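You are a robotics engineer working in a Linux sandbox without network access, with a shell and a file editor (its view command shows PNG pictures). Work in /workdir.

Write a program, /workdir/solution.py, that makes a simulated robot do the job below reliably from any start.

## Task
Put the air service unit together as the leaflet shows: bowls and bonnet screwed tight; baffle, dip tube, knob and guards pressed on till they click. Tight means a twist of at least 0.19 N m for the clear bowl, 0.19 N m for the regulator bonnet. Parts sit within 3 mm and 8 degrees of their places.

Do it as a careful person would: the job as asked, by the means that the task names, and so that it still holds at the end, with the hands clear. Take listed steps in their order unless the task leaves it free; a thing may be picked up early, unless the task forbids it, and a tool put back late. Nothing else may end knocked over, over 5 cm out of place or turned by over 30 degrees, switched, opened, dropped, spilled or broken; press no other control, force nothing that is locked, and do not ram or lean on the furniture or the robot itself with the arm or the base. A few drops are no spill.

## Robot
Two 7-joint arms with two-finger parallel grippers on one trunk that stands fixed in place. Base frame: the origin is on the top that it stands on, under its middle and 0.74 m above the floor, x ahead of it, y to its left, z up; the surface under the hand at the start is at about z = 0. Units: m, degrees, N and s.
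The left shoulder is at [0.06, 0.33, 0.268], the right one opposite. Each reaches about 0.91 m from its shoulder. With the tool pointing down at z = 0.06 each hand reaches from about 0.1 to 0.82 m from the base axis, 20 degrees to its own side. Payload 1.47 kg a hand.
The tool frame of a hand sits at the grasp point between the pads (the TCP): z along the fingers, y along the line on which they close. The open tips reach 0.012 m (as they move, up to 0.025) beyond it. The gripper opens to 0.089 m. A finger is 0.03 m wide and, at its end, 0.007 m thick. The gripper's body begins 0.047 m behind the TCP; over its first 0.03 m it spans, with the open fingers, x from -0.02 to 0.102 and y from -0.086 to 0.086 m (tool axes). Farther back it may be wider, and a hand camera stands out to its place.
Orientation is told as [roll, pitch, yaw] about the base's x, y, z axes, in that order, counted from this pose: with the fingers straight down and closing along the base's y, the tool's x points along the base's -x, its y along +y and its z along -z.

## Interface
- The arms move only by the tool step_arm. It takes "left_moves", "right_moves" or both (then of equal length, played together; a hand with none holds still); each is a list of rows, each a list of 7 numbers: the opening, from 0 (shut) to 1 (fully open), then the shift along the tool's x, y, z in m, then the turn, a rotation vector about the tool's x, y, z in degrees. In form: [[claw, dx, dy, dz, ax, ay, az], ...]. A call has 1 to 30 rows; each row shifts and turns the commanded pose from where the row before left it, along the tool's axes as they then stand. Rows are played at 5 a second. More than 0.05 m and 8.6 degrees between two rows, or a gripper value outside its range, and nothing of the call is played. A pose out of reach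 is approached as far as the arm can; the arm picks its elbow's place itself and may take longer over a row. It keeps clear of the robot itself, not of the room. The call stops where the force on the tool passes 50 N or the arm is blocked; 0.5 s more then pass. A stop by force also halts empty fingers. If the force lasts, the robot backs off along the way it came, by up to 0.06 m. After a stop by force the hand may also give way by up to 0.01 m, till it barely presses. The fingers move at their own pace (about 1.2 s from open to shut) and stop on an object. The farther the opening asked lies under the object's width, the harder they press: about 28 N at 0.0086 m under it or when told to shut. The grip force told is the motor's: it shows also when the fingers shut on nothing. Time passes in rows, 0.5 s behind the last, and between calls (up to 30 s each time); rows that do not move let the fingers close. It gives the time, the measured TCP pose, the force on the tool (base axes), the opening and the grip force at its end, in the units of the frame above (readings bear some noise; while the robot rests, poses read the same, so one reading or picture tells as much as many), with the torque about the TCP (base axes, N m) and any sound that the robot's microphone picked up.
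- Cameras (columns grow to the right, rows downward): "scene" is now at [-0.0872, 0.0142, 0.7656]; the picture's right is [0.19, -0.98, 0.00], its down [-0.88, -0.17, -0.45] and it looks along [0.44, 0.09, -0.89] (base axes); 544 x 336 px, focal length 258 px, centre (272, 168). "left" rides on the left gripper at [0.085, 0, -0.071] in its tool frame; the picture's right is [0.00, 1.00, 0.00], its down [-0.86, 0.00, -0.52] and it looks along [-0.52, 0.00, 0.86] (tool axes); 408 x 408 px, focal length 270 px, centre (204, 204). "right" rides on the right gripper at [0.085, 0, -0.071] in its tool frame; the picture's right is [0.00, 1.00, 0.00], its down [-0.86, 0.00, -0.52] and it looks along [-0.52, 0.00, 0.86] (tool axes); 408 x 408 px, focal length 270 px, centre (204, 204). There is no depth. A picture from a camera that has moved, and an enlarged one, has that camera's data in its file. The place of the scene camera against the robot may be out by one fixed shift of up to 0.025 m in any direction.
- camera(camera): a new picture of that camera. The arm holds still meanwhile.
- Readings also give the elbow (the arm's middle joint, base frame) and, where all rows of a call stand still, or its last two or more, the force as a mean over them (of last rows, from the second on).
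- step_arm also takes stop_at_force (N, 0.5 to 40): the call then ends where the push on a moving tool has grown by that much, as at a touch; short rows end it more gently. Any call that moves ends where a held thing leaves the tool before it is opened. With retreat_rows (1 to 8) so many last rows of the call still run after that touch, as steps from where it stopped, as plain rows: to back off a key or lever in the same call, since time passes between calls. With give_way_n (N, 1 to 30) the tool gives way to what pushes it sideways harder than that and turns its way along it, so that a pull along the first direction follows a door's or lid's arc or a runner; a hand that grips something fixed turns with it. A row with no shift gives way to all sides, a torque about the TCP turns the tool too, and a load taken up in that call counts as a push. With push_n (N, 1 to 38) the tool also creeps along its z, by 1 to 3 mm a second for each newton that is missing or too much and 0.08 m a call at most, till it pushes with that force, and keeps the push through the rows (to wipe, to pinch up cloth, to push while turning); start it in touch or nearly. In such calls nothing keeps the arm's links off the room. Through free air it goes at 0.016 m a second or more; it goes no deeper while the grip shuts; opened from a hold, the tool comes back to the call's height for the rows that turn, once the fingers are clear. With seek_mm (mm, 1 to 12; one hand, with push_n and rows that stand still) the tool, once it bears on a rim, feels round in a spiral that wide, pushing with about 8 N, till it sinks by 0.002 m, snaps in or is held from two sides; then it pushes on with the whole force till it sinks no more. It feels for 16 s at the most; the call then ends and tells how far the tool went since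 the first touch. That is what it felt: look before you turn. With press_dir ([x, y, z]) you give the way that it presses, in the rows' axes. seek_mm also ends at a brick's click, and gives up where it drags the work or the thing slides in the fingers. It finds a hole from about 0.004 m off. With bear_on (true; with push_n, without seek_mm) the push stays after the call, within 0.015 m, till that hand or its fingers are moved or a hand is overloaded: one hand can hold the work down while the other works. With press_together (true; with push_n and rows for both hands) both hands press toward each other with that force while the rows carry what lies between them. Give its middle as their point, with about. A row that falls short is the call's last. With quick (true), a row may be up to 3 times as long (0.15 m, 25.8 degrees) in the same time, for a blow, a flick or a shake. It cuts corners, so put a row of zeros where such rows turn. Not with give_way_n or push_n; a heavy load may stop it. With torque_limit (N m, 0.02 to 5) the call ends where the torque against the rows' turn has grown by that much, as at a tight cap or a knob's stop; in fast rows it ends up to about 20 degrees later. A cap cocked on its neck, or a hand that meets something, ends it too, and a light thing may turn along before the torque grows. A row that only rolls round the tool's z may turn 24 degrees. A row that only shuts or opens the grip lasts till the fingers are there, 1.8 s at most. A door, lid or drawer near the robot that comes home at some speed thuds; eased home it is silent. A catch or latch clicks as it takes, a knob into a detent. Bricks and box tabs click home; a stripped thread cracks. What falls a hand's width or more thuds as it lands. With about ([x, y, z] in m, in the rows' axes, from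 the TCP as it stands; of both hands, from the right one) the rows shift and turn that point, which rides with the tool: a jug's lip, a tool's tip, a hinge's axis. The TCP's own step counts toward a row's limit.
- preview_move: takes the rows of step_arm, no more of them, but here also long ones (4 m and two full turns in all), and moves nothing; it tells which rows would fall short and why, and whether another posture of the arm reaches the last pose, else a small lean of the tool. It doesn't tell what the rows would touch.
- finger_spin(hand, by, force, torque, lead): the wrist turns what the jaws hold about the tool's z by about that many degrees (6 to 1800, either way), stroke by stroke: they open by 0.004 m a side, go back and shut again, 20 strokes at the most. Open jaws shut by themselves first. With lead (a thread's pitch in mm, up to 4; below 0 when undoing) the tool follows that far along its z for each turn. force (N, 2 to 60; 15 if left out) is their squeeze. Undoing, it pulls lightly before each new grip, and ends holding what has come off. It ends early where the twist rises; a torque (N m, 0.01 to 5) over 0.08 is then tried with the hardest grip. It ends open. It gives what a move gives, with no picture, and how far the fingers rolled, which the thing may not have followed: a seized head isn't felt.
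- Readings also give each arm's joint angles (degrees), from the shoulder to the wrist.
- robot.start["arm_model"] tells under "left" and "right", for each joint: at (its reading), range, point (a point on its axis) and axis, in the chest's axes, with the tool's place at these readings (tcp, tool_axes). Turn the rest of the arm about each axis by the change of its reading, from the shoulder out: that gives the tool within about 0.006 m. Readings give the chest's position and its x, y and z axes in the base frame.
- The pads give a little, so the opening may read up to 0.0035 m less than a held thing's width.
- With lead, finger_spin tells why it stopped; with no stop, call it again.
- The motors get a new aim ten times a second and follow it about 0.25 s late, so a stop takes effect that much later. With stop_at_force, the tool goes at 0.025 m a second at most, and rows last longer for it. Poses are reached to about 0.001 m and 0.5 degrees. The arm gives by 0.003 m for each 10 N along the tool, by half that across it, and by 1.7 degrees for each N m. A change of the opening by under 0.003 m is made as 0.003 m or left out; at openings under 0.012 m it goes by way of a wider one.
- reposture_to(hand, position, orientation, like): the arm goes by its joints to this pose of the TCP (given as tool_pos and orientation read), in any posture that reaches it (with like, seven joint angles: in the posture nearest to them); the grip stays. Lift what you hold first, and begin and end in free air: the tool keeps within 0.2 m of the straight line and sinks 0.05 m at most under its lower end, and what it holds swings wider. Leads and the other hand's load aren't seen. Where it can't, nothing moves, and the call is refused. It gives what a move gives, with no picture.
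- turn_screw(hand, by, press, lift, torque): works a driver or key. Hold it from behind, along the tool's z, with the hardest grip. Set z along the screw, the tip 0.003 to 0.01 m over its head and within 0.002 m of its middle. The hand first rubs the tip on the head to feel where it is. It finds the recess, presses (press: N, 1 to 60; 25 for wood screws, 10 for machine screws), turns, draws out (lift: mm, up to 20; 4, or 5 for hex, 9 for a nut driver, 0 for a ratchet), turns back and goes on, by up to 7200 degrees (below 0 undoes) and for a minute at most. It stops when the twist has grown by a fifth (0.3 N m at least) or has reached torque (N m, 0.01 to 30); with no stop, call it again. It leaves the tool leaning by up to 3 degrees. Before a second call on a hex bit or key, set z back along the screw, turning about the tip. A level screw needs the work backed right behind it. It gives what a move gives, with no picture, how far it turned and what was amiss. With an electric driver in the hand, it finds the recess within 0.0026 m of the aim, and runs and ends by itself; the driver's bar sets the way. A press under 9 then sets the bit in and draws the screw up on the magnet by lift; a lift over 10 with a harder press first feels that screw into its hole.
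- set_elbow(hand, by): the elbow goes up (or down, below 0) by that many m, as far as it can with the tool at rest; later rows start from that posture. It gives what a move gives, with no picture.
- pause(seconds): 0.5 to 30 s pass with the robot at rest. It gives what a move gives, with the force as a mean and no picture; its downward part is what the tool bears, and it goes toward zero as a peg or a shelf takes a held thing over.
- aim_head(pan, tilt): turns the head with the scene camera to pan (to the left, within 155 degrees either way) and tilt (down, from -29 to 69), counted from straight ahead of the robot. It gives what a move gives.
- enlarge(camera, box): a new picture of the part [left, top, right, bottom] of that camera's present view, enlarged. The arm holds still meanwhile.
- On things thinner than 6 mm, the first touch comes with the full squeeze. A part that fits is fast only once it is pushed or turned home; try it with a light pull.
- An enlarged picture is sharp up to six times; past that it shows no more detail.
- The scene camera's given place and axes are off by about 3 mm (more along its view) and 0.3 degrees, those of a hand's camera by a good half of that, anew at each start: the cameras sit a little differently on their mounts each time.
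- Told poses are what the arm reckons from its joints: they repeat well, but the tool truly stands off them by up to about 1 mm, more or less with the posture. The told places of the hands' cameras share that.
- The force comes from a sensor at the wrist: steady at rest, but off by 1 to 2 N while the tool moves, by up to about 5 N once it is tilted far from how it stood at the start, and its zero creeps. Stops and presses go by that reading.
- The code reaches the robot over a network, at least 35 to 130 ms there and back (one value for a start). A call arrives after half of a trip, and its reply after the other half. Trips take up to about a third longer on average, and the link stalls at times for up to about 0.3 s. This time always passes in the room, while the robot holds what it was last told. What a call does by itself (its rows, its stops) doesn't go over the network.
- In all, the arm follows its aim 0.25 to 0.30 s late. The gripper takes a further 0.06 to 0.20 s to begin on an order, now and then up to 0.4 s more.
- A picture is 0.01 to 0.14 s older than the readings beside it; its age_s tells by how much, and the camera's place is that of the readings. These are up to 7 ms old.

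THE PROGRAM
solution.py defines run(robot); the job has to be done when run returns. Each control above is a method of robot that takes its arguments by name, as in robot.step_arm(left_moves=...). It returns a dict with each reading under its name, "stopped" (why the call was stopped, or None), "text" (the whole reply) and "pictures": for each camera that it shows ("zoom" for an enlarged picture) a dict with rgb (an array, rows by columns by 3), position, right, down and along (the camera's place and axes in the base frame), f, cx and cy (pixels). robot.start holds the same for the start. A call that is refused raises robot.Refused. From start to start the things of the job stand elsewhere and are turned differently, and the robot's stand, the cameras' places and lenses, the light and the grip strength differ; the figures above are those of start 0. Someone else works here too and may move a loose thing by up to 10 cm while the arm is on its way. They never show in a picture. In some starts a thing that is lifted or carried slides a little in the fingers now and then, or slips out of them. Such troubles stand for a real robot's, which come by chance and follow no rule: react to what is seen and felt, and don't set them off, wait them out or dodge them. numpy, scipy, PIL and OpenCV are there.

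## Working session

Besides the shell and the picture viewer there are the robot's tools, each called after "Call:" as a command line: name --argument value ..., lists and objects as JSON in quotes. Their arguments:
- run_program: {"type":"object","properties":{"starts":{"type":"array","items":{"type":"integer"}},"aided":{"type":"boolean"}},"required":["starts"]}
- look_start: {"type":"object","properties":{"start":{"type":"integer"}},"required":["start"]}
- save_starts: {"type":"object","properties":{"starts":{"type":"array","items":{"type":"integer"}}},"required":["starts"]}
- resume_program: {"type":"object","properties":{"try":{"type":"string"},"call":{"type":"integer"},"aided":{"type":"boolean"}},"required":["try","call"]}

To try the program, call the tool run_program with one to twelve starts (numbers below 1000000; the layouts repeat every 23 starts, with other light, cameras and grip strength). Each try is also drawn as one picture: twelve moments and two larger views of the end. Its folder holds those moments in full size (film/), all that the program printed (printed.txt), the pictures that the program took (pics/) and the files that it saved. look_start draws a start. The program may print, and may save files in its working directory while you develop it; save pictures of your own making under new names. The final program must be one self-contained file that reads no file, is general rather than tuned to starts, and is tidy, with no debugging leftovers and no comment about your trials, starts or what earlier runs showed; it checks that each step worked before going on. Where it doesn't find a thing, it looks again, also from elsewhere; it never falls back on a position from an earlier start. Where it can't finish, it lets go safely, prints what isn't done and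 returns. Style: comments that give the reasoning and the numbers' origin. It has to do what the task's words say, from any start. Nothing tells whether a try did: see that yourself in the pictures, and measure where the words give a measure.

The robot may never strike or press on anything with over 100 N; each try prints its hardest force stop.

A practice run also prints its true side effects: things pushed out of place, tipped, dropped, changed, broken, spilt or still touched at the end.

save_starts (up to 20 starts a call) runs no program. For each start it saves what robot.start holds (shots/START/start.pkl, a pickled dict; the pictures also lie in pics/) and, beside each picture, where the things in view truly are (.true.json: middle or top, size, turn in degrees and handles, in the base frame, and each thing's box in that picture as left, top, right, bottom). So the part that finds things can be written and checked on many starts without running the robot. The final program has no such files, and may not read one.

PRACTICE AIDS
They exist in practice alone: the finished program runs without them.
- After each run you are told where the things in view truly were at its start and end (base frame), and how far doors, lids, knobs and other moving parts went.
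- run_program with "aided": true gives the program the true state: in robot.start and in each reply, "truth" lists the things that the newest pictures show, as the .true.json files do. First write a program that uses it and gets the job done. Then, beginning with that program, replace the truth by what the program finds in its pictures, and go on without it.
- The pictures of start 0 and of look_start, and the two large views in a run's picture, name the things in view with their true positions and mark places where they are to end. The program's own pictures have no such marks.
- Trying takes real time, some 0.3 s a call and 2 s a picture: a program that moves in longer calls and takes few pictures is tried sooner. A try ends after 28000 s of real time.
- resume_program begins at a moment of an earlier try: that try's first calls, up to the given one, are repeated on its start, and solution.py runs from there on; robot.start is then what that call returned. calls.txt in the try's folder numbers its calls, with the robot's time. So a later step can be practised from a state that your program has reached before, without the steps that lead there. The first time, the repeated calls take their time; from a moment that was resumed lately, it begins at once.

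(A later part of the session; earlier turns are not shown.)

```bash
cd /workdir && cat src/10_geometry.py src/40_room.py src/50_arm.py | head -c 29500
```

```text
import math
from contextlib import contextmanager, suppress
from dataclasses import dataclass
from functools import cache, cached_property

import cv2
import numpy as np
from scipy.ndimage import binary_fill_holes
from scipy.optimize import least_squares
from scipy.sparse.csgraph import dijkstra
from scipy.spatial import ConvexHull
from scipy.spatial.transform import Rotation

MM = 0.001
X, Y, Z = np.eye(3)
TOOL_DOWN = np.diag([-1.0, 1.0, -1.0])   # the pose that the robot calls [0, 0, 0]


class Trouble(Exception):
    """A step went wrong in a way that a new attempt may mend."""


class Stuck(Exception):
    """The job can't go on."""


class Surprise(Trouble):
    """A look shows that the plan was made for things that stand otherwise now."""

    def __str__(self):
        return "things are not where they seemed to be"


class NoWay(Trouble):
    """An arm can't get to a posture; it stands in free air, and another posture may do."""


# ---------------------------------------------------------------- geometry

def norm(v):
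    return float(np.linalg.norm(v))


def unit(v):
    return np.asarray(v, float) / norm(v)


def flat(v):
    """The level part of a vector or point."""
    return np.array([v[0], v[1], 0.0])


def heading(degrees):
    return np.array([math.cos(math.radians(degrees)), math.sin(math.radians(degrees)), 0.0])


def turn(axis, degrees):
    return Rotation.from_rotvec(unit(axis) * degrees, degrees=True).as_matrix()


def angle(a, b):
    return math.degrees(math.atan2(norm(np.cross(a, b)), float(np.dot(a, b))))


def swing(a, b):
    """The shortest rotation that takes direction a to direction b."""
    axis = np.cross(a, b)
    return np.eye(3) if norm(axis) < 1e-9 else turn(axis, angle(a, b))


def frame(z, x):
    """Axes with the given z, and x as near to the given one as it can be."""
    z = unit(z)
    if norm(np.cross(z, x)) < 1e-9:
        x = np.roll(z, 1) * [1, -1, 1]
    x = unit(x - np.dot(x, z) * z)
    return np.stack([x, np.cross(z, x), z], 1)


def circle(axis, count):
    """Unit vectors all round an axis."""
    a = np.linspace(0, 2 * np.pi, count, endpoint=False)
    return np.stack([np.cos(a), np.sin(a), 0 * a], 1) @ frame(axis, X).T


def spaced(a, b, count):
    return np.linspace(np.asarray(a, float), np.asarray(b, float), count)


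class Box:
    def __init__(self, low, high, origin=np.zeros(3), axes=np.eye(3)):
        low, high = np.array(low, float), np.array(high, float)
        self.centre, self.axes, self.half = origin + axes @ (low + high) / 2, axes, (high - low) / 2
        self.reach = norm(self.half)

    def distance(self, points):
        d = np.abs((points - self.centre) @ self.axes) - self.half
        return np.linalg.norm(np.maximum(d, 0), axis=-1) + np.minimum(d.max(-1), 0)

    def points(self):
        return self.centre + (np.mgrid[-1:1:5j, -1:1:5j, -1:1:5j].reshape(3, -1).T * self.half) @ self.axes.T


class Rod:
    """A solid cylinder between two points."""

    def __init__(self, a, b, radius):
        a, b = np.array(a, float), np.array(b, float)
        self.centre, self.axis, self.radius, self.half = (a + b) / 2, unit(b - a), radius, norm(b - a) / 2
        self.reach = math.hypot(radius, self.half)

    def distance(self, points):
        d = points - self.centre
        along = d @ self.axis
        out = np.sqrt(np.maximum((d * d).sum(-1) - along * along, 0)) - self.radius
        over = np.abs(along) - self.half
        return np.hypot(np.maximum(out, 0), np.maximum(over, 0)) + np.minimum(np.maximum(out, over), 0)

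    def points(self):
        along = np.linspace(-self.half, self.half, 6)[:, None, None] * self.axis
        return (self.centre + along + self.radius * circle(self.axis, 16)).reshape(-1, 3)


class Tube(Rod):
    def __init__(self, a, b, radius, bore):
        super().__init__(a, b, radius)
        self.bore = bore

    def distance(self, points):
        return np.maximum(super().distance(points), self.bore - np.linalg.norm(np.cross(points - self.centre, self.axis), axis=-1))


def distance_to(solids, points, within=0.08):
    """Distance of each point from the nearest solid, exact up to `within`."""
    cloud = points.reshape(-1, 3)
    low, high = cloud.min(0), cloud.max(0)
    best = np.full(len(cloud), within)
    for solid in solids:
        reach = solid.reach + within
        if norm(solid.centre - np.clip(solid.centre, low, high)) < reach:
            near = ((cloud - solid.centre) ** 2).sum(1) < reach ** 2
            best[near] = np.minimum(best[near], solid.distance(cloud[near]))
    return best.reshape(points.shape[:-1])


# ---------------------------------------------------------------- the bench

# The unit's stations lie on a row 88.5 mm apart; each is a turned boss on a block 56 mm high.
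STATION_Y = dict(filter=0.0885, regulator=0.0, oiler=-0.0885)
STATION_SHAPES = dict(
    filter=Shape((18.3, 56), (18.3, 65.5), (17.8, 66), (4, 66), (4, 118), (2.7, 119.5)),
    regulator=Shape((25, 56), (25, 72), (20.8, 72), (20.8, 81.3), (20.1, 82)),
    oiler=Shape((18.3, 56), (18.3, 65.5), (17.8, 66), (3, 66), (3, 79.3), (1.8, 80.5)))
# The bright faces that mark the stations in a picture: their height and the radii of their rims.
RIMS = dict(filter=(0.066, [0.0177]), oiler=(0.066, [0.0177]), regulator=(0.082, [0.01975, 0.00925]))
BLOCK_TOP = 0.056
PLATE = np.array([0.040, 0.151, 0.006])
LEAFLET_LEAN, LEAFLET_HALF_WIDTH, LEAFLET_LENGTH = 26.0, 0.21, 0.296
TABLE = Box((-2, -2, -1), (2, 2, 0))
# The robot's own mast: its foot, the bracket on it and the pole that leans back.
MAST = [Rod((0, 0, 0), (0, 0, 0.092), 0.048), Box((-0.115, -0.028, 0.088), (0.071, 0.028, 0.115)),
        Rod((-0.01, 0, 0.11), (-0.2, 0, 0.72), 0.024), Box((-0.22, -0.07, 0.69), (-0.04, 0.07, 0.86))]


class Room:
    """The unit, the bench round it and the parts on it. The unit's axes have their origin under
    the regulator, x toward the leaflet and y toward the filter."""

    def __init__(self, origin, axes):
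        self.origin, self.axes, self.parts = origin, axes, []
        self.leaflet = None   # the middle of its lower edge and its turn, in the unit's axes
        self.mat = np.array([[-0.43, -0.6], [0.39, 0.6]])   # walls stand on its far and left edges

    def place(self, points):
        return self.origin + np.asarray(points, float) @ self.axes.T

    def local(self, points):
        return (points - self.origin) @ self.axes

    def station(self, name):
        return self.place([0, STATION_Y[name], 0])

    def box(self, low, high):
        return Box(low, high, self.origin, self.axes)

    def unit_solids(self):
        solids = [self.box(PLATE * [-1, -1, 0], PLATE), self.box((-0.031, -0.122, 0), (0.031, 0.122, 0.056)),
                  self.box((-0.011, -0.140, 0), (0.011, 0.140, 0.042)),       # air ports
                  self.box((-0.047, -0.015, 0.010), (0, 0.015, 0.042))]       # gauge
        for name, shape in STATION_SHAPES.items():
            solids += shape.solids(self.station(name), Z)
        return solids

    def fixed_solids(self):
        """The unit with what has been fitted to it, and the leaflet with its prop."""
        edge, axes = self.place(self.leaflet[0]), self.axes @ self.leaflet[1]
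        half = LEAFLET_HALF_WIDTH + 0.006   # its place is known to a pixel or two of the head's picture
        solids = self.unit_solids() + [Box((-0.006, -half, 0), (0.08, half, LEAFLET_LENGTH), edge, axes @ turn(Y, LEAFLET_LEAN)),
                                       Box((0.05, -half, 0), (0.22, half, 0.1), edge, axes)]
        return solids + [solid for part in self.parts if part.fitted for solid in part.solids()]

    def loose(self, skip=None):
        """The parts that are known to lie on the mat."""
        return [part for part in self.parts if part is not skip and part.base is not None and not (part.hand or part.fitted)]

    def at_hand(self, kind):
        return [part for part in self.loose() if part.kind is kind]

    def solids(self, skip=None):
        """All that an arm must keep off, the table's top aside."""
        (_, right), (back, left) = self.mat
        return self.fixed_solids() + [solid for part in self.loose(skip) for solid in part.solids()] + [
            self.box((back, -2, -1), (2, 2, 2)), self.box((-2, left, -1), (2, 2, 2)),
            # The next bench, with someone else's small parts and leaflet on it.
            self.box((-0.4, -2, 0), (back, right - 0.03, 0.08)), self.box((0.08, -2, 0), (back, right - 0.1, 0.33))]

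    def rim_centre(self, name):
        return self.station(name) + RIMS[name][0] * Z

    def rim_edges(self, name, pitch):
        """Points and tangents of a station's bright rims."""
        spokes = np.vstack([radius * circle(Z, max(16, int(2 * np.pi * radius / pitch))) for radius in RIMS[name][1]])
        return self.rim_centre(name) + spokes, np.cross(Z, spokes) / np.linalg.norm(spokes, axis=1, keepdims=True)


def polygon_edges(corners, pitch):
    """Points and tangents along a chain of corners."""
    points, tangents = [], []
    for a, b in zip(corners[:-1], corners[1:]):
        points.append(spaced(a, b, max(3, int(norm(b - a) / pitch)))[1:-1])
        tangents.append(np.tile(unit(b - a), (len(points[-1]), 1)))
    return np.vstack(points), np.vstack(tangents)


# ---------------------------------------------------------------- the arms

FULL_GAP = 0.089
HALF_FINGER = 0.016   # half a finger's width
HOVER = 0.09          # the hand comes straight down on things from this far above them
TOUCH = 4.0           # N; above what the force reading is off by while the tool moves
LEG = 36              # degrees that a joint turns at most in one move through free air
SWINGS = (0, -35, 35, -70, 70)   # the elbow's places that are tried
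DICE = np.random.default_rng(0)


def tip_reach(gap):
    """How far the tips stand beyond the TCP: the fingers swing on links 55 mm long, and reach
    farthest (25.7 mm) at an opening of 18 mm."""
    return 0.0257 - 0.055 + math.sqrt(0.055 ** 2 - ((gap - 0.018) / 2) ** 2)


def gripper_balls(gap):
    """Balls (x, y, z, radius in the tool's axes) that fill the gripper at this opening."""
    tip, pad = tip_reach(gap), gap / 2
    knuckle = (0.048 + 0.36 * gap, -0.040 - 0.33 * gap)
    side = [(x, pad + 0.0035, tip - z, 0.004) for x in np.linspace(-0.013, 0.013, 5)
            for z in (0.003, 0.009, 0.016, 0.024, 0.033, 0.042)]
    side += [(0, pad + 0.007, tip - z, 0.008) for z in (0.018, 0.028, 0.038)]
    side += [(0, y, z, 0.012) for y, z in spaced((pad + 0.009, tip - 0.047), knuckle, 4)]
    side += [(x, y, -0.055, 0.009) for x in (-0.015, 0.015) for y in (0.008, 0.025, 0.042)]
    side += [(0, 0.030, -0.072, 0.025), (0, 0.022, -0.100, 0.032), (0, 0.015, -0.130, 0.037)]
    middle = [(0, 0, -0.072, 0.025), (-0.045, 0, -0.099, 0.027),   # palm, and the box on its back
              (0.094, 0, -0.081, 0.021), (0.07, 0, -0.097, 0.01), (0.05, 0, -0.11, 0.01)]   # camera
    return np.vstack([side, np.array(side) * [1, -1, 1, 1], middle])


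def leaning(lean, yaw):
    """Tool axes with the camera toward the heading `yaw` and its side raised by `lean`."""
    return turn(Z, yaw) @ turn(Y, -lean) @ frame(-Z, X)


def carried(balls, positions, axes):
    """The centres of tool-fixed balls for a batch of tool poses."""
    return positions[:, None] + balls[:, :3] @ axes.transpose(0, 2, 1)


def nearest(a, a_radii, b, b_radii):
    """The least gap between two sets of balls, for each member of a batch."""
    square = (a * a).sum(-1)[..., :, None] + (b * b).sum(-1)[..., None, :] - 2 * a @ np.swapaxes(b, -1, -2)
    return (np.sqrt(np.maximum(square, 0)) - a_radii[:, None] - b_radii).min((-1, -2))


class Chain:
    """An arm's joints, from the model that the robot tells; works on batches of postures."""

    UPPER, FORE, WRIST, ELBOW = slice(7, 13), slice(13, 26), slice(26, 31), slice(7, 20)   # of its balls

    def __init__(self, start, side):
        model, chest = start["arm_model"][side], np.array(start["chest axes"]).T
        self.at, (self.low, self.high) = np.array(model["at"]), np.array(model["range"]).T
        self.points = np.array(model["point"]) @ chest.T + start["chest position"]
        self.joints = np.array([unit(a) for a in model["axis"]]) @ chest.T
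        self.tcp = chest @ model["tcp"] + start["chest position"]
        self.tool = Rotation.from_matrix(chest @ np.array(model["tool_axes"]).T).as_matrix()
        self.mirror = -1 if side == "left" else 1

    def forward(self, postures):
        """Joint points, joint axes, TCP and tool axes."""
        postures = np.atleast_2d(postures)
        rotation, shift = np.tile(np.eye(3), (len(postures), 1, 1)), np.zeros((len(postures), 3))
        points, joints = np.empty((2, len(postures), 7, 3))
        for j, (point, joint) in enumerate(zip(self.points, self.joints)):
            points[:, j], joints[:, j] = rotation @ point + shift, rotation @ joint
            by, cross = np.radians(postures[:, j] - self.at[j])[:, None, None], np.cross(np.eye(3), joint)
            rotation = rotation @ (np.eye(3) + np.sin(by) * cross + (1 - np.cos(by)) * (cross @ cross))
            shift = points[:, j] - rotation @ point
        return points, joints, rotation @ self.tcp + shift, rotation @ self.tool

    def solve(self, positions, axes, postures, rounds=25):
        """Damped Newton steps to these tool poses. The third joint, which swings the elbow, is kept."""
        postures, free = np.array(postures, float), [0, 1, 3, 4, 5, 6]
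        for _ in range(rounds):
            points, joints, tcp, tool = self.forward(postures)
            twist = Rotation.from_matrix(axes @ tool.transpose(0, 2, 1)).as_rotvec()
            miss = np.hstack([positions - tcp, 0.3 * twist])
            slopes = np.concatenate([np.cross(joints, tcp[:, None] - points), 0.3 * joints], 2)[:, free]
            step = np.linalg.solve(slopes @ slopes.transpose(0, 2, 1) + 1e-4 * np.eye(6), slopes @ miss[..., None])[..., 0]
            postures[:, free] += np.degrees(step / np.maximum(1, 2 * np.abs(step).max(1, keepdims=True)))
        postures[:, ::2] = (postures[:, ::2] + 180) % 360 - 180
        inside = ((postures > self.low + 6) & (postures < self.high - 6)).all(1)
        return postures, inside & (np.linalg.norm(miss, axis=1) < 5e-4)

    def postures(self, positions, axes, swings):
        """Elbow-up postures that reach these poses, and the number of the pose that each reaches."""
        wrists = positions - 0.25 * axes[:, :, 2] - self.points[0]
        bearings = self.mirror * np.degrees(np.arctan2(wrists[:, 1], wrists[:, 0]))
        seeds = [(bearing - s, -10, s, 125, roll, 65, 0) for bearing in bearings for s in swings for roll in (-45, 45)]
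        which = np.repeat(np.arange(len(positions)), 2 * len(swings))
        found, good = self.solve(positions[which], axes[which], seeds)
        good[1::2] &= ~(good[::2] & (np.abs(found[::2] - found[1::2]).max(1) < 2))
        return found[good], which[good]

    def balls(self, postures):
        """Balls that fill the arm (the links sit beside their joints), and the tool's pose."""
        points, joints, tcp, tool = self.forward(postures)
        shoulder, elbow, wrist, flange = points[:, 1], points[:, 3], points[:, 4], points[:, 6]
        up, fore = (points[:, 2] - shoulder) / 0.293, joints[:, 4] * self.mirror
        a, b, c = (joints[:, j] * self.mirror for j in (1, 3, 5))
        links = [(shoulder - 0.23 * Z, shoulder, 0.052, 6), (shoulder - 0.02 * a, shoulder, 0.052, 1),
                 (shoulder + 0.085 * a, shoulder + 0.085 * a + 0.12 * up, 0.052, 3),
                 (shoulder + 0.13 * up, shoulder + 0.23 * up, 0.052, 3),
                 (elbow + 0.02 * b, elbow - 0.085 * b, 0.052, 3),
                 (elbow - 0.08 * b + 0.05 * fore, wrist - 0.25 * fore - 0.075 * b, 0.05, 2),
                 (wrist - 0.26 * fore, wrist - 0.14 * fore, 0.045, 4),
                 (wrist - 0.11 * fore - 0.045 * c, wrist - 0.07 * c, 0.04, 4),
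                 (wrist, flange - 0.095 * tool[:, :, 2], 0.047, 3), (flange - 0.05 * tool[:, :, 2], flange, 0.042, 2)]
        centres = np.stack([p + k * (q - p) for p, q, _, n in links for k in np.linspace(0, 1, n)], 1)
        return centres, np.concatenate([[r] * n for _, _, r, n in links]), tcp, tool


class Hand:
    """One arm with its gripper and camera. `aim` is the commanded pose, which the robot keeps from
    call to call; the tool itself rests up to a millimetre off it."""

    def __init__(self, link, side):
        self.link, self.side, self.chain = link, side, Chain(link.reply, side)
        self.room = self.other = self.part = self.pick = None
        self.parked, self.stows = None, []   # where it waits, and the postures in which it could
        self.aim, self.opening = self.pose, FULL_GAP
        self.fix, self.stations = np.zeros(6), None
        self.lens = Picture(link.reply["pictures"][side])
        position, axes = self.pose
        self.camera = axes.T @ (self.lens.eye - position), axes.T @ self.lens.axes

    def reading(self, name):
        return np.array(self.link.reply[f"{self.side}_{name}"], float)

    @property
    def pose(self):
        turned = Rotation.from_euler("xyz", self.reading("orientation"), degrees=True)
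        return self.reading("tool_pos"), turned.as_matrix() @ TOOL_DOWN

    @property
    def posture(self):
        return self.reading("joint angles")

    @property
    def gap(self):
        return float(self.reading("finger_gap"))

    def held(self):
        """Where the held part's foot is, and its axis."""
        position, axes = self.pose
        return position + axes @ self.part.grip.base, axes @ self.part.grip.axis

    def holds(self):
        return self.part is not None and self.gap > self.part.kind.squeeze(self.part.grip.gap)[1]

    def check_hold(self):
        if not self.holds():
            raise Trouble(f"the {self.part.kind.name} slipped out of the fingers")

    # -- seeing

    def view(self, pose=None):
        position, axes = self.pose if pose is None else pose
        return View(position + axes @ self.camera[0], axes @ self.camera[1], self.lens.f,
                    self.lens.middle, self.lens.size, self.fix)

    def look(self, points=None, box=None):
        """A picture from this hand, enlarged round the points or to the box if either is given. The
        camera's told place is off by a millimetre or two in a way that doesn't turn with the hand,
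        so it is reckoned from the tool's instead."""
        picture = self.link.picture(self.side, box if points is None else self.view().box_round(points))
        picture.told_eye = self.pose[0] + picture.told_axes @ self.camera[1].T @ self.camera[0]
        picture.mount(self.fix)
        return picture

    def fingers(self):
        position, axes = self.pose
        tip, pad = tip_reach(self.gap), self.gap / 2
        return [Box((-HALF_FINGER, y, -0.05), (HALF_FINGER, y + 0.010, tip), position, axes)
                for y in (pad, -pad - 0.010)]

    def in_the_way(self):
        """Clouds of points whose hulls hide the gripper, and what it holds, in its own pictures."""
        position, axes = self.pose
        tip, pad = tip_reach(self.gap), self.gap / 2
        finger = [(pad, tip), (pad + 0.008, tip), (pad, tip - 0.05), (pad + 0.015, tip - 0.05), (pad + 0.015, tip - 0.014)]
        links = [(pad, tip - 0.05), (pad + 0.004, tip - 0.034), (pad + 0.02, tip - 0.034), (0.004, -0.06),
                 (0.064 + 0.36 * self.gap, -0.032 - 0.33 * self.gap), (0.064 + 0.36 * self.gap, -0.08), (0.004, -0.08)]
        clouds = [[(x, side * y, z) for y, z in outline for x in (-half, half)]
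                  for outline, half in ((finger, HALF_FINGER), (links, 0.02)) for side in (1, -1)]
        held = self.part.shape.solids(*self.held()) if self.part else []
        return [position + np.array(cloud) @ axes.T for cloud in clouds] + [solid.points() for solid in held]

    # -- keeping clear

    def robot_solids(self):
        """The mast, and the arms' feet with the plugs behind them."""
        feet = [flat(hand.chain.points[0]) for hand in (self, self.other)]
        return MAST + [Rod(foot, foot + 0.012 * Z, 0.065) for foot in feet] + [
            Box((-0.115, -0.03, 0), (0, 0.03, 0.065), foot) for foot in feet]

    def tool_balls(self, gap=None):
        balls = gripper_balls(self.gap if gap is None else gap)
        if self.part is None:
            return balls
        points = self.part.shape.surface(self.part.grip.base, self.part.grip.axis, 10).reshape(-1, 3)
        if self.part.slid:   # it may have swung any way between the pads
            points = np.vstack([points @ turn(Y, swung) for swung in range(-90, 91, 30)])[::3]
            points = points[points[:, 2] > -0.04]
        return np.vstack([balls, np.hstack([points, np.full((len(points), 1), 2 * MM)])])

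    def body(self, posture=None, with_tool=True):
        """The centres and radii of all this arm's balls."""
        centres, radii, tcp, tool = self.chain.balls(self.posture if posture is None else posture)
        balls = self.tool_balls()[:None if with_tool else 0]
        return np.vstack([centres[0], carried(balls, tcp, tool)[0]]), np.concatenate([radii, balls[:, 3]])

    def tool_slack(self, positions, axes, balls, solids):
        """How far the gripper stays from the solids and the robot's stand at each of these poses."""
        centres = carried(balls, positions, axes)
        gaps = np.minimum(distance_to(solids, centres), distance_to(self.robot_solids(), centres) - 0.008)
        return (gaps - balls[:, 3]).min(1)

    def arm_slack(self, postures, balls, stows):
        """How far the arm stays from the room, from itself and from the other arm in each of these
        postures, less a margin for the coarseness of its balls. The elbow gets 30 mm, since the
        robot sets it up to that far from where it is asked to, and a wall doesn't give."""
        centres, radii, tcp, tool = self.chain.balls(postures)
        moving, wrist, inner = slice(Chain.UPPER.start, None), Chain.WRIST, slice(0, Chain.UPPER.stop)
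        margins = np.full(len(radii), 0.008)
        margins[Chain.ELBOW] = 0.03
        gaps = np.minimum(distance_to(self.room.solids(), centres[:, moving], 0.15) - margins[moving],
                          distance_to(MAST + [TABLE], centres[:, moving], 0.15) - 0.008)
        slack = (gaps - radii[moving]).min(1)
        coarse = balls[(balls[:, 3] > 5 * MM) | (np.arange(len(balls)) % 3 == 0)]
        hand = np.concatenate([centres[:, wrist], carried(coarse, tcp, tool)], 1)
        sizes = np.concatenate([radii[wrist], coarse[:, 3]])
        slack = np.minimum(slack, nearest(hand, sizes, centres[:, inner], radii[inner]) - 0.012)
        slack = np.minimum(slack, nearest(hand[:, 5:], sizes[5:], centres[:, Chain.FORE], radii[Chain.FORE]) - 0.012)
        whole = np.concatenate([centres[:, Chain.UPPER.start:wrist.start], hand], 1)
        sizes = np.concatenate([radii[Chain.UPPER.start:wrist.start], sizes])
        return np.minimum(slack, [nearest(whole, sizes, *self.other.body(stow)) - 0.012 for stow in stows])

    def slack(self, postures, gap=None):
        balls = self.tool_balls(gap)
        _, _, tcp, tool = self.chain.forward(postures)
        return np.minimum(self.arm_slack(postures, balls, [self.other.posture])[0],
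                          self.tool_slack(tcp, tool, balls, self.room.solids() + [TABLE]))

    def strain(self, postures):
        """A cost for postures that are twisted, stretched, near a joint's end, near a singular wrist or far away."""
        room_left = np.minimum(postures - self.chain.low, self.chain.high - postures)
        return (np.abs(postures[:, 2]) / 150 + np.maximum(0, np.abs(postures[:, 4]) - 70) / 60
                + np.maximum(0, 20 - room_left).sum(1) / 15 + np.maximum(0, 20 - np.abs(postures[:, 5])) / 20
                + np.maximum(0, 75 - postures[:, 3]) / 25 + np.abs(postures - self.posture).max(1) / 600)

    def options(self, positions, axes, swings=SWINGS, gap=None, least=0.015):
        """Clear postures for free-air poses: (cost, number of the pose, posture), best first."""
        postures, which = self.chain.postures(np.array(positions), np.array(axes), swings)
        if not len(postures):
            return []
        slack = self.slack(postures, gap)
        cost = self.strain(postures) + np.maximum(0, 0.04 - slack) * 25
        return [(cost[i], which[i], postures[i]) for i in np.argsort(cost) if slack[i] > least]

    def approaches(self, positions, axes, balls, solids, rises=HOVER * Z, tight=False):
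        """Ways of coming down on these poses from `rises` above them while the other hand waits:
        (cost, number of the pose, posture above it, the other's posture), best first. The robot's
        own guard holds an arm back at a slack of 5 mm or so; only a tight spot is worth trying that."""
        rises, slack = np.broadcast_to(rises, positions.shape), np.ones(len(positions))
        for share in np.linspace(0, 1, 5):
            clear = np.flatnonzero(slack > 0.002)
            if len(clear):
                slack[clear] = np.minimum(slack[clear], self.tool_slack((positions + share * rises)[clear], axes[clear], balls, solids))
        clear = np.flatnonzero(slack > (0.002 if tight else 0.004))
        above, which = self.chain.postures((positions + rises)[clear], axes[clear], SWINGS) if len(clear) else ([], [])
        if not len(above):
            return []
        which, stows = clear[which], self.other.stows if tight else [self.other.parked]
        below, good = self.chain.solve(positions[which], axes[which], above, rounds=8)
        spare = np.minimum(self.arm_slack(above, balls, stows), self.arm_slack(below, balls, stows)).clip(max=0.04)
        stow, spare = spare.argmax(0), spare.max(0)
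        good &= (spare > (0 if tight else 0.015)) & (np.abs(above - below).max(1) < 45)
        cost = ((self.strain(above) + self.strain(below)) / 2 + (0.04 - spare) * 25
                + np.maximum(0, 0.015 - spare) * 150 + np.maximum(0, 0.015 - slack[which]) * 120)
        return [(cost[i], which[i], above[i], stows[stow[i]]) for i in np.argsort(cost) if good[i]]

    # -- moving through free air

    def route(self, goal):
        """A chain of postures to the goal with clear joint-space lines between them. The lines of a
        random road map are checked only as the shortest way comes to need them."""
        start, pace = self.posture, np.array([0.5, 0.5, 0.35, 0.4, 0.25, 0.25, 0.1]) * math.pi / 180
        ends = self.slack(np.array([start, goal]))

        def clear(a, b):
            way = spaced(a, b, int(np.abs(b - a) @ pace / 0.012) + 2)
            need = np.minimum(0.02, np.minimum(ends[0] - 0.002 + 0.05 * np.abs(way - start) @ pace,
                                               ends[1] - 0.002 + 0.05 * np.abs(way - goal) @ pace))
            return (self.slack(way) > need).all()

        if clear(start, goal):
            return [goal]
        _, _, tcp, tool = self.chain.forward(np.array([start, goal] * 2))
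        lifted, good = self.chain.solve(tcp + np.outer([0.07, 0.07, 0.16, 0.16], Z), tool, [start, goal] * 2)
        for spread in (15, 30, 50, 20, 40):
            nodes = start + DICE.random((90, 1)) * (goal - start) + DICE.normal(0, spread, (90, 7))
            nodes = np.clip(nodes - [0, 0, 0, spread / 2, 0, 0, 0], self.chain.low + 8, self.chain.high - 8)
            nodes = np.vstack([start, goal, lifted[good], nodes[self.slack(nodes) > 0.025]])
            length, known = np.abs(nodes[:, None] - nodes) @ pace + 0.15, set()
            for _ in range(150):
                before = dijkstra(length, indices=1, return_predecessors=True)[1]
                if before[0] < 0:
                    break
                way = [0]
                while way[-1] != 1:
                    way.append(before[way[-1]])
                for a, b in zip(way, way[1:]):
                    if (a, b) not in known and not clear(nodes[a], nodes[b]):
                        length[a, b] = length[b, a] = 0
                        break
                    known.add((a, b))
                else:
                    return list(nodes[way[1:]])
        raise NoWay(f"the {self.side} arm finds no clear way")

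    def travel(self, goal, pose=None):
        """Go to a posture; `pose` is the tool's exact pose there. On a long move the robot strays
        from the joints' straight line by a hand's width and more, so the route is given in legs."""
        route = [self.posture] + self.route(goal)
        legs = [leg for a, b in zip(route, route[1:]) for leg in spaced(a, b, 2 + int(np.abs(b - a).max() / LEG))[1:]]
        for leg in legs:
            _, _, tcp, tool = self.chain.forward(leg)
            if not self.reposture(*(pose if pose and leg is legs[-1] else (tcp[0], tool[0])), leg):
                raise NoWay(f"the robot won't move its {self.side} arm that way")

    def travel_to_any(self, ways):
        """Go to the first of these (position, axes, posture) to which there is a way."""
        for position, axes, posture in ways[:5]:
            try:
                return self.travel(posture, (position, axes))
            except NoWay:
                continue
        raise NoWay(f"the {self.side} hand can't get where it should")

    def reposture(self, position, axes, posture):
        """One joint-space line; tells whether the robot took it."""
        angles = Ro
```

```bash
cd /workdir && cat src/10_geometry.py src/40_room.py src/50_arm.py | tail -c +29400
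```

```text
s, posture):
        """One joint-space line; tells whether the robot took it."""
        angles = Rotation.from_matrix(axes @ TOOL_DOWN).as_euler("xyz", degrees=True)
        try:
            self.link.call("reposture_to", hand=self.side, position=position.tolist(),
                           orientation=angles.tolist(), like=posture.tolist())
        except Trouble:
            return False
        if self.link.reply["stopped"] or norm(self.pose[0] - position) > 0.01:
            self.aim = self.pose
            if self.part:
                self.check_hold()
            raise Trouble(f"the {self.side} arm was stopped on its way")
        self.aim = position, axes
        return True

    def go(self, positions, axes, costs=None, **how):
        """Go to the best of these free-air poses that can be reached."""
        options = self.options(positions, axes, **how)
        if costs is not None:
            options.sort(key=lambda option: option[0] + costs[option[1]])
        self.travel_to_any([(positions[k], axes[k], posture) for _, k, posture in options])

    # -- moving along straight lines

    def rows(self, position, axes, step):
        start, facing = self.aim
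        twist = Rotation.from_matrix(facing.T @ axes).as_rotvec(degrees=True)
        count = max(1, math.ceil(norm(position - start) / step), math.ceil(norm(twist) / 7))
        each, rows = Rotation.from_rotvec(twist / count, degrees=True).as_matrix(), []
        for _ in range(count):
            rows.append([self.opening / FULL_GAP, *(facing.T @ (position - start) / count), *(twist / count)])
            facing = facing @ each
        return np.array(rows).tolist()

    def play(self, rows, **how):
        return self.link.call("step_arm", **{f"{self.side}_moves": rows}, **how)

    def move(self, position, axes=None, step=0.02, **how):
        """Move in a straight line; tells whether the tool got there without being stopped."""
        start, axes = self.aim[0], self.aim[1] if axes is None else axes
        rows = self.rows(position, axes, step)
        for first in range(0, len(rows), 30):
            if self.play(rows[first:first + 30], **how)["stopped"]:
                # A stop leaves the aim on the line, as far along as the tool got.
                way = (position - start) / max(norm(position - start), 1e-9)
                along = start + way * np.dot(self.pose[0] - start, way)
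                self.aim = (along, axes) if angle(axes[:, 0], self.pose[1][:, 0]) < 1 else self.pose
                break
        else:
            self.aim = position, axes
        if norm(self.pose[0] - self.aim[0]) > 0.012:
            self.aim = self.pose
            return False
        return not self.link.reply["stopped"]

    def feel(self, position, axes=None, step=0.005):
        """Move slowly, and stop at a touch; tells whether the way was free."""
        return self.move(position, axes, step, stop_at_force=TOUCH)

    @contextmanager
    def dipping(self, up=Z):
        """Whatever happens meanwhile, the hand comes up again to this height, the given way."""
        height = self.aim[0][2]
        try:
            yield
        finally:
            self.move(self.aim[0] + up * (height - self.aim[0][2]) / up[2], step=0.015)

    def still(self, rows, **how):
        return self.play([[self.opening / FULL_GAP, 0, 0, 0, 0, 0, 0]] * rows, **how)

    def open(self, gap):
        before, self.opening = self.opening, float(np.clip(gap, 0, FULL_GAP))
        if self.opening != before:
            self.still(1)

    def push(self, force, rows, **how):
        """Creep along the fingers till they push with this force."""
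        self.still(rows, push_n=force, **how)
        self.aim = self.pose[0], self.aim[1]


class Link:
    """The robot's controls, with the newest reply and the sounds heard so far."""

    def __init__(self, robot):
        self.robot, self.reply, self.sounds = robot, robot.start, []

    def call(self, control, **arguments):
        try:
            reply = getattr(self.robot, control)(**arguments)
        except self.robot.Refused as refusal:
            raise Trouble(f"{control} was refused: {refusal}") from None
        self.reply = {**self.reply, **reply}
        if reply.get("heard"):
            self.sounds.append(str(reply["heard"]))
        return reply

    def clicked(self, since):
        return any("snap" in sound or "click" in sound for sound in self.sounds[since:])

    def picture(self, camera, box=None):
        if box is None:
            return Picture(self.call("camera", camera=camera)["pictures"][camera])
        return Picture(self.call("enlarge", camera=camera, box=box)["pictures"]["zoom"])
```

```bash
cd /workdir && cat src/80_handling.py src/90_job.py
```

```text
# ---------------------------------------------------------------- handling parts

class Handler(Bench):
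    """Finds parts, takes them and puts them down."""

    def __init__(self, robot):
        super().__init__(robot)
        self.planner = None

    def set_up(self, kinds):
        self.find_unit()
        self.room.parts = [Part(kind) for kind in kinds]
        self.planner = Planner(self.room, self.hands)
        for hand in sorted(self.hands, key=lambda hand: hand.chain.mirror * self.room.origin[1]):
            self.calibrate(hand)
        for hand in self.hands:
            self.park(hand)

    # -- finding

    def look_down_on(self, spot, yaw):
        for hand in sorted(self.hands, key=lambda hand: norm(hand.chain.points[0] - spot)):
            offs = np.array([0, 30, -30, 60, -60, 90, -90] * 2)
            axes = np.array([leaning(lean, yaw + off) for lean, off in zip([25] * 7 + [0] * 7, offs)])
            positions = spot - axes @ (hand.camera[0] + 0.4 * hand.camera[1][:, 2])
            try:
                self.park(hand.other)
                hand.go(positions, axes, costs=np.abs(offs) / 90 + np.repeat([0, 0.3], 7), gap=FULL_GAP)
                hand.open(FULL_GAP)
                look_round(hand)
                return
            except Trouble:
                continue

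    def search(self, missing):
        """Look over the mat, from more and more places, till `missing()` lists no part."""
        for part in missing():
            if part.base is None and part.last_seen is not None:
                self.look_down_on(flat(part.last_seen), 0)
        for hand in self.hands:
            if missing():
                self.park(hand)
                hand.open(FULL_GAP)
                look_round(hand)
        spots = [(0.1, -0.38), (0.1, 0.38), (0.1, 0), (-0.15, 0), (-0.2, -0.2), (-0.2, 0.2), (-0.2, -0.47), (-0.2, 0.47)]
        for yaw in (0, 90, -90):
            for x, y in spots:
                if missing():
                    self.look_down_on(self.room.place([x, y, 0]), yaw)

    def survey(self, wanted):
        """Account for every part. One that stays hidden is given up until its turn comes: its
        neighbour may be gone by then."""
        def missing():
            return [part for part in self.room.parts if part.base is None
                    and (not part.given_up or part.kind is wanted and not self.room.at_hand(wanted))]

        for _ in range(3):
            self.search(missing)
            for part in missing():
                part.given_up = True
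            if self.room.at_hand(wanted):
                return
        raise Stuck(f"the {wanted.name} is not to be found")

    # -- taking and putting down

    def come_down(self, pick):
        """Measure the part, come halfway, measure it again and come all the way."""
        part, hand, grip, axes = pick.part, pick.hand, pick.grip, pick.axes
        for rise in (0.035, 0):
            pose = measure(hand, part) if in_sight(hand, part, part.base, part.axis) else (part.base, part.axis)
            if pose is None:
                raise Surprise
            part.base, part.axis = pose
            if abs(part.axis[2]) < 0.99:
                axes = swing(flat(axes @ grip.axis), flat(part.axis)) @ axes
            if not hand.feel(grip.tool_at(part.base, axes) + rise * unit(pick.rise), axes):
                raise Trouble(f"the hand was held up on its way to the {part.kind.name}")

    def take(self, pick):
        part, hand, grip = pick.part, pick.hand, pick.grip
        if pick.stow is not hand.other.parked:
            self.park(hand)
            hand.other.parked = pick.stow
        self.park(hand.other)
        hand.open(pick.gap)
        part.base, part.axis = pick.end
        hand.travel(pick.posture, (pick.position() + pick.rise, pick.axes))
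        if look_round(hand) or not second_look(hand, part):
            raise Surprise
        with hand.dipping(unit(pick.rise)):
            try:
                self.come_down(pick)
                if pick.sweep is not None:
                    hand.feel(hand.aim[0] + pick.sweep)
                    log("swept", part.kind.name, pick.sweep, hand.pose[0], hand.reading("force"))
                    part.base = part.base + hand.aim[0] - pick.position()
                    return part.lose()
                opening, least = part.kind.squeeze(grip.gap)
                hand.open(opening)
                log("gripped", part.kind.name, hand.gap * 1000, grip.gap * 1000, hand.reading("grip_force"), (hand.pose[0] - hand.aim[0]) * 1000, hand.reading("force"))
                if not least < hand.gap < grip.gap + 0.002:
                    raise Trouble(f"the fingers did not close on the {part.kind.name} as they should")
            except Trouble:
                part.lose()
                hand.open(pick.gap)
                raise
            position, axes = hand.pose
            part.grip, part.marks = Grip((part.base - position) @ axes * [1, 0, 1], grip.axis, grip.gap), None
            hand.part, hand.pick, part.hand = part, pick, hand
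            self.check_grip(hand)
        self.check_grip(hand)

    def check_grip(self, hand):
        """Whether the part still sits in the fingers as it was taken. One that has slid is to be put
        down as it lay and taken anew, which is surer than going by an estimate of how it sits now."""
        part = hand.part
        if in_sight(hand, part, *hand.held()):
            if part.marks is None:
                part.marks = GripMarks(hand)
            elif part.marks.moved(hand):
                hand.still(5)   # time for the fingers to close, should they be empty
                part.slid, hand.pick.lean_down = True, hand.pick.lean
                log("slid", part.kind.name)
        hand.check_hold()
        return not part.slid

    def let_go(self, hand):
        part = hand.part
        part.base, part.axis = hand.held()
        hand.open(part.grip.gap + MARGIN)
        hand.part = part.hand = None

    def put_down(self, hand):
        """Set the held part on a free spot, feeling for the mat. One that has slid may hang lower
        by up to its length, and may topple when it is let go."""
        part = hand.part
        extra = part.shape.height * part.slid
        hand.travel_to_any(self.planner.put_down(part, hand, part.grip, hand.pick.lean_down, hand.pose[0], HOVER + extra / 2))
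        if look_round(hand):
            raise Surprise
        if not self.check_grip(hand) and not extra:
            return
        position = hand.aim[0] - (HOVER + extra / 2) * Z
        with hand.dipping():
            if not hand.feel(position + (0.015 + extra) * Z) and not part.slid:
                part.slid = True
                hand.check_hold()
                raise Trouble(f"the {part.kind.name} met something before the mat")
            hand.feel(position - 0.006 * Z, step=0.002)
            log("put down", part.kind.name, (hand.pose[0] - position) * 1000, hand.reading("force"), true_in_hand(hand))
            hand.check_hold()
            self.let_go(hand)
        part.base, part.axis = part.kind.settled(part.base, part.axis)
        if part.slid:
            part.lose()

    def fetch(self, kind):
        """Get a part of this kind to hang upright from a hand; returns the hand."""
        for _ in range(10):
            hand = next((hand for hand in self.hands if hand.part), None)
            if hand and hand.pick.lean_down is None:
                return hand
            if hand:
                self.put_down(hand)
                continue
            self.survey(kind)
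            pick = self.planner.plan(self.room.at_hand(kind))
            log("plan", pick.part.kind.name, pick.hand.side, pick.cost, pick.lean, pick.lean_down, pick.grip.base * 1000, pick.grip.gap * 1000, pick.gap * 1000, pick.rise, pick.sweep, pick.posture, pick.stow)
            # A pick counts as failed till the part is in the hand; if the part is then found
            # elsewhere, swept or moved, the mark on its old place does no harm.
            self.planner.failures.append(pick)
            self.take(pick)
            if pick.hand.part:
                self.planner.failures.pop()
        raise Trouble(f"the {kind.name} won't stand up")

    def take_stock(self):
        """After trouble: a hand that has lost its part opens, and the part counts as missing."""
        for hand in self.hands:
            if hand.part:
                hand.still(5)
                if not hand.holds():
                    hand.part.lose()
                    hand.open(FULL_GAP)

    def withdraw(self):
        """Put down what is still held, and take the hands clear."""
        for hand in sorted(self.hands, key=lambda hand: hand.part is None) * 3 if self.room else ():
            try:
                if hand.part:
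                    hand.pick.lean_down = hand.pick.lean
                    self.put_down(hand)
                self.park(hand)
            except Trouble:
                self.take_stock()
        for hand in self.hands:
            if hand.part:   # no free spot is to be had: it goes on whatever is under it
                with hand.dipping():
                    hand.feel(flat(hand.aim[0]))
                    self.let_go(hand)


# ---------------------------------------------------------------- the job

@dataclass
class Step:
    kind: Kind
    station: str
    seat: float      # height of the part's foot when it is home, in mm
    how: str = "set"
    rest: float = 0  # how far above its seat the hand can set it down, in mm


# The leaflet's order. The seats follow from the heights of the bosses and of the parts below. The
# poppet spring drops into a bore that is too narrow for the fingers, and the diaphragm's soft hub
# passes over the poppet's stem only when it isn't squeezed.
STEPS = [Step(RING, "filter", 66), Step(ELEMENT, "filter", 76), Step(BAFFLE, "filter", 110, "press", 2),
         Step(DIP_TUBE, "oiler", 66, "press", 1.5),
         Step(POPPET_SPRING, "regulator", 56, rest=20), Step(POPPET, "regulator", 71),
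         Step(DIAPHRAGM, "regulator", 82, rest=3.5),
         Step(MAIN_SPRING, "regulator", 87), Step(BUTTON, "regulator", 117), Step(BONNET, "regulator", 72, "screw", 6),
         Step(KNOB, "regulator", 134, "press", 2),
         Step(BOWL, "filter", 56, "screw", 6), Step(BOWL, "oiler", 56, "screw", 6),
         Step(GUARD, "filter", 56, "press", 1.5), Step(GUARD, "oiler", 56, "press", 1.5)]

PITCH = 2        # mm; the threads are three turns long
TIGHT = 0.3      # N m; half as much again as the 0.19 that is asked for
ATTEMPTS = 20    # at each step


class Fitter(Handler):
    """Puts the parts on the unit."""

    def top_of(self, station):
        """The height of the highest thing on a station."""
        centre = self.room.station(station)
        return max([STATION_SHAPES[station].height] + [part.base[2] + part.shape.height for part in self.room.parts
                                                       if part.fitted and norm(flat(part.base - centre)) < 0.02])

    def seat(self, hand, step, above=0.0):
        """Each hand goes by where it saw the stations itself, which takes out its own errors."""
        return hand.stations[step.station] + (step.seat + above) * MM * Z

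    def come_over(self, hand, step):
        """Bring the hand to where it would hold the part 30 mm over all that is on its station."""
        grip, rest = hand.part.grip if hand.part else upright_grip(step.kind), self.seat(hand, step, step.rest)
        rise = (self.top_of(step.station) - rest[2] + 0.03) * Z
        axes = np.array([leaning(0, yaw) for yaw in YAWS])
        positions = grip.tool_at(rest, axes)
        beside = [solid for solid in self.room.solids() if norm(flat(solid.centre - rest)) > 0.02 and solid.reach < 0.1 or solid.reach > 0.2]
        ways = hand.approaches(positions, axes, gripper_balls(grip.gap + 0.008), beside, rise)
        hand.travel_to_any([(positions[k] + rise, axes[k], posture) for _, k, posture, _ in ways])

    def lower(self, hand, step):
        """Lower the held part onto its station; tells whether it got down. The fits are close, so
        it often stops on a chamfer: a light push that gives way sideways takes it in."""
        position = hand.part.grip.tool_at(self.seat(hand, step, step.rest), hand.aim[1])

        def left_to_go():
            return hand.pose[0][2] - position[2] if hand.holds() else 0

        hand.feel(hand.aim[0] - 0.015 * Z)
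        hand.feel(position - 0.004 * Z, step=0.002)
        log("lowered", step.kind.name, (hand.pose[0] - position) * 1000, hand.reading("force"), hand.reading("moment"))
        before = math.inf
        while 0.0025 < left_to_go() < before - 0.001:
            before = left_to_go()
            if before > 0.015:
                hand.push(8, 3, give_way_n=2)
                hand.feel(flat(hand.aim[0]) + (position[2] - 0.004) * Z, step=0.002)
            if left_to_go() > 0.0025:
                hand.push(8, 8, give_way_n=2)
            log("eased", (hand.pose[0] - position) * 1000, hand.reading("force"), hand.reading("orientation"))
        if left_to_go() > 0.0025:
            hand.push(8, 5, seek_mm=3)
            log("sought", (hand.pose[0] - position) * 1000, hand.reading("force"), hand.reading("orientation"))
        return left_to_go() < 0.0025

    def seen_on_station(self, hand, step, above):
        """Whether the part's outline shows that far above its seat, give or take 3 mm."""
        seat, shape, boss = self.seat(hand, step, above), step.kind.shape, self.room.station("regulator")
        picture = close_up(hand, seat + shape.height / 2 * Z, 0.012 + 0.55 * shape.diagonal)
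        screens = hand.fingers() + [Tube(boss, boss + RIMS["regulator"][0] * Z, 0.02, 0.008)]
        base, _, share = fit_shape([picture], shape, seat, Z, shifts([X, Y], 0.001) + shifts([Z], 0.002), screens,
                                   widths=(10, 7, 5, 3, 2))
        log("sits", step.kind.name, (base - seat) * 1000, share, true_at(step, seat))
        keep_seat(picture, step, seat, hand)  #DEV
        return share > 0.3 and abs(base[2] - seat[2]) < 0.003

    def check_station(self, hand, step, part, above, felt):
        """Look for the part on its station, from two more sides if need be, and then on the mat.
        If it shows in neither place, what was felt decides."""
        for _ in range(3):
            if self.seen_on_station(hand, step, above):
                return
            facings = [turn(Z, yaw) @ hand.aim[1] for yaw in (120, -120, 70, -70)]
            with suppress(NoWay):
                hand.go([hand.aim[0]] * len(facings), facings, costs=(0, 0.3, 0.6, 0.6))
        seat = part.base
        part.lose()
        self.search(lambda: [part] * (part.base is None))
        if part.base is not None or not felt:
            raise Trouble(f"the {step.kind.name} did not stay on the unit")
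        part.base, part.axis, part.fitted = seat, Z, True

    def place(self, step):
        """Fetch a part and leave it on its station; returns the hand and the part."""
        hand = self.fetch(step.kind)
        part = hand.part
        self.come_over(hand, step)
        if not self.check_grip(hand):
            raise Trouble(f"the {step.kind.name} has slid in the fingers")
        save_state(self)
        with hand.dipping():
            if not self.lower(hand, step):
                part.slid, hand.pick.lean_down = True, 0
                raise Trouble(f"the {step.kind.name} does not go down")
            felt = hand.holds()
            self.let_go(hand)
        part.base, part.axis, part.fitted = self.room.station(step.station) + step.seat * MM * Z, Z, True
        hand.open(FULL_GAP)
        self.check_station(hand, step, part, step.rest if step.how != "set" else 0, felt)
        return hand, part

    def press(self, hand, step, since):
        """Press the part home with the fingertips, harder and harder till it clicks. The pads'
        friction would not do for that. A guard is reached on either side of its bowl."""
        gap = 2 * BOWL.shape.radius + 0.001 if step.kind is GUARD else 0
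        home = self.seat(hand, step) + (step.kind.shape.height + tip_reach(gap)) * Z
        wide = gap and gap + MARGIN
        hand.open(wide)
        hand.feel(home + 0.008 * Z)
        hand.open(gap)
        hand.feel(home - 0.005 * Z, step=0.002)
        log("touch", (hand.pose[0] - home) * 1000, hand.gap)
        for force in (14, 18, 22, 26, 30, 34, 38, 38):
            if not self.link.clicked(since) and -0.003 < hand.pose[0][2] - home[2] < 0.009:
                hand.push(force, 8, give_way_n=6 if gap else 3)
                log("press", force, (hand.pose[0] - home) * 1000, hand.reading("force"), hand.reading("orientation"), hand.gap)
        hand.open(wide)   # pads that rub on the bowl would wedge as they rise
        if not self.link.clicked(since):
            raise Trouble(f"the {step.kind.name} did not click")

    def spin(self, hand, degrees, **how):
        reply = self.link.call("finger_spin", hand=hand.side, by=degrees, lead=math.copysign(PITCH, degrees), force=20, **how)
        hand.aim, hand.opening = (hand.pose[0], frame(-Z, hand.pose[1][:, 0])), hand.gap
        log("spun", reply["fingers rolled"], hand.pose[0] * 1000, hand.reading("orientation"))
        return abs(reply["fingers rolled"]), "torque" in (reply["stopped"] or "")

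    def screw(self, hand, step, part):
        """Turn the part down till the twist reaches TIGHT. If it does so well before the thread's
        three turns are made, the part is cocked and is backed off."""
        grip, tight = upright_grip(step.kind), False
        hand.open(grip.gap + MARGIN)
        if not hand.feel(grip.tool_at(self.seat(hand, step, max(0, step.rest - PITCH * part.turned / 360)), hand.aim[1])):
            raise Trouble(f"the fingers can't get round the {step.kind.name}")
        for _ in range(4):
            if not tight:
                rolled, tight = self.spin(hand, 1440, torque=TIGHT)
                part.turned += rolled
        if not tight:
            raise Trouble(f"the {step.kind.name} did not take its thread")
        if part.turned < 2.4 * 360:
            self.spin(hand, -part.turned - 180, torque=2 * TIGHT)
            part.turned = 0
            hand.open(grip.gap + MARGIN)
            raise Trouble(f"the {step.kind.name} jammed in its thread")

    def fasten(self, hand, step, part, since):
        with hand.dipping():
            if step.how == "press":
                self.press(hand, step, since)
            else:
                self.screw(hand, step, part)
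        hand.open(FULL_GAP)
        self.check_station(hand, step, part, 0, True)

    def complete(self, step):
        hand = part = since = None
        for attempt in range(ATTEMPTS):
            save_state(self)
            try:
                if not (part and part.fitted):
                    since = len(self.link.sounds)
                    hand, part = self.place(step)
                if step.how != "set":
                    if attempt or norm(flat(hand.aim[0] - self.seat(hand, step))) > 0.01:
                        self.come_over(hand, step)
                    self.fasten(hand, step, part, since)
                return
            except (Trouble, ValueError) as trouble:   # a fit with nothing to go on raises the latter
                print(f"{step.kind.name}: {trouble}")
                self.take_stock()
        raise Stuck(f"gave up on the {step.kind.name}")


def run(robot):
    fitter, to_do = Fitter(robot), list(STEPS)
    try:
        fitter.set_up([step.kind for step in STEPS])
        while to_do:
            fitter.complete(to_do[0])
            to_do.pop(0)
    except (Stuck, Trouble, ValueError) as trouble:
        print(f"Stopped: {trouble}. Not done:", ", ".join(f"{step.kind.name} on the {step.station}" for step in to_do))
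    else:
        print("The unit is put together.")
    finally:
        fitter.withdraw()
```

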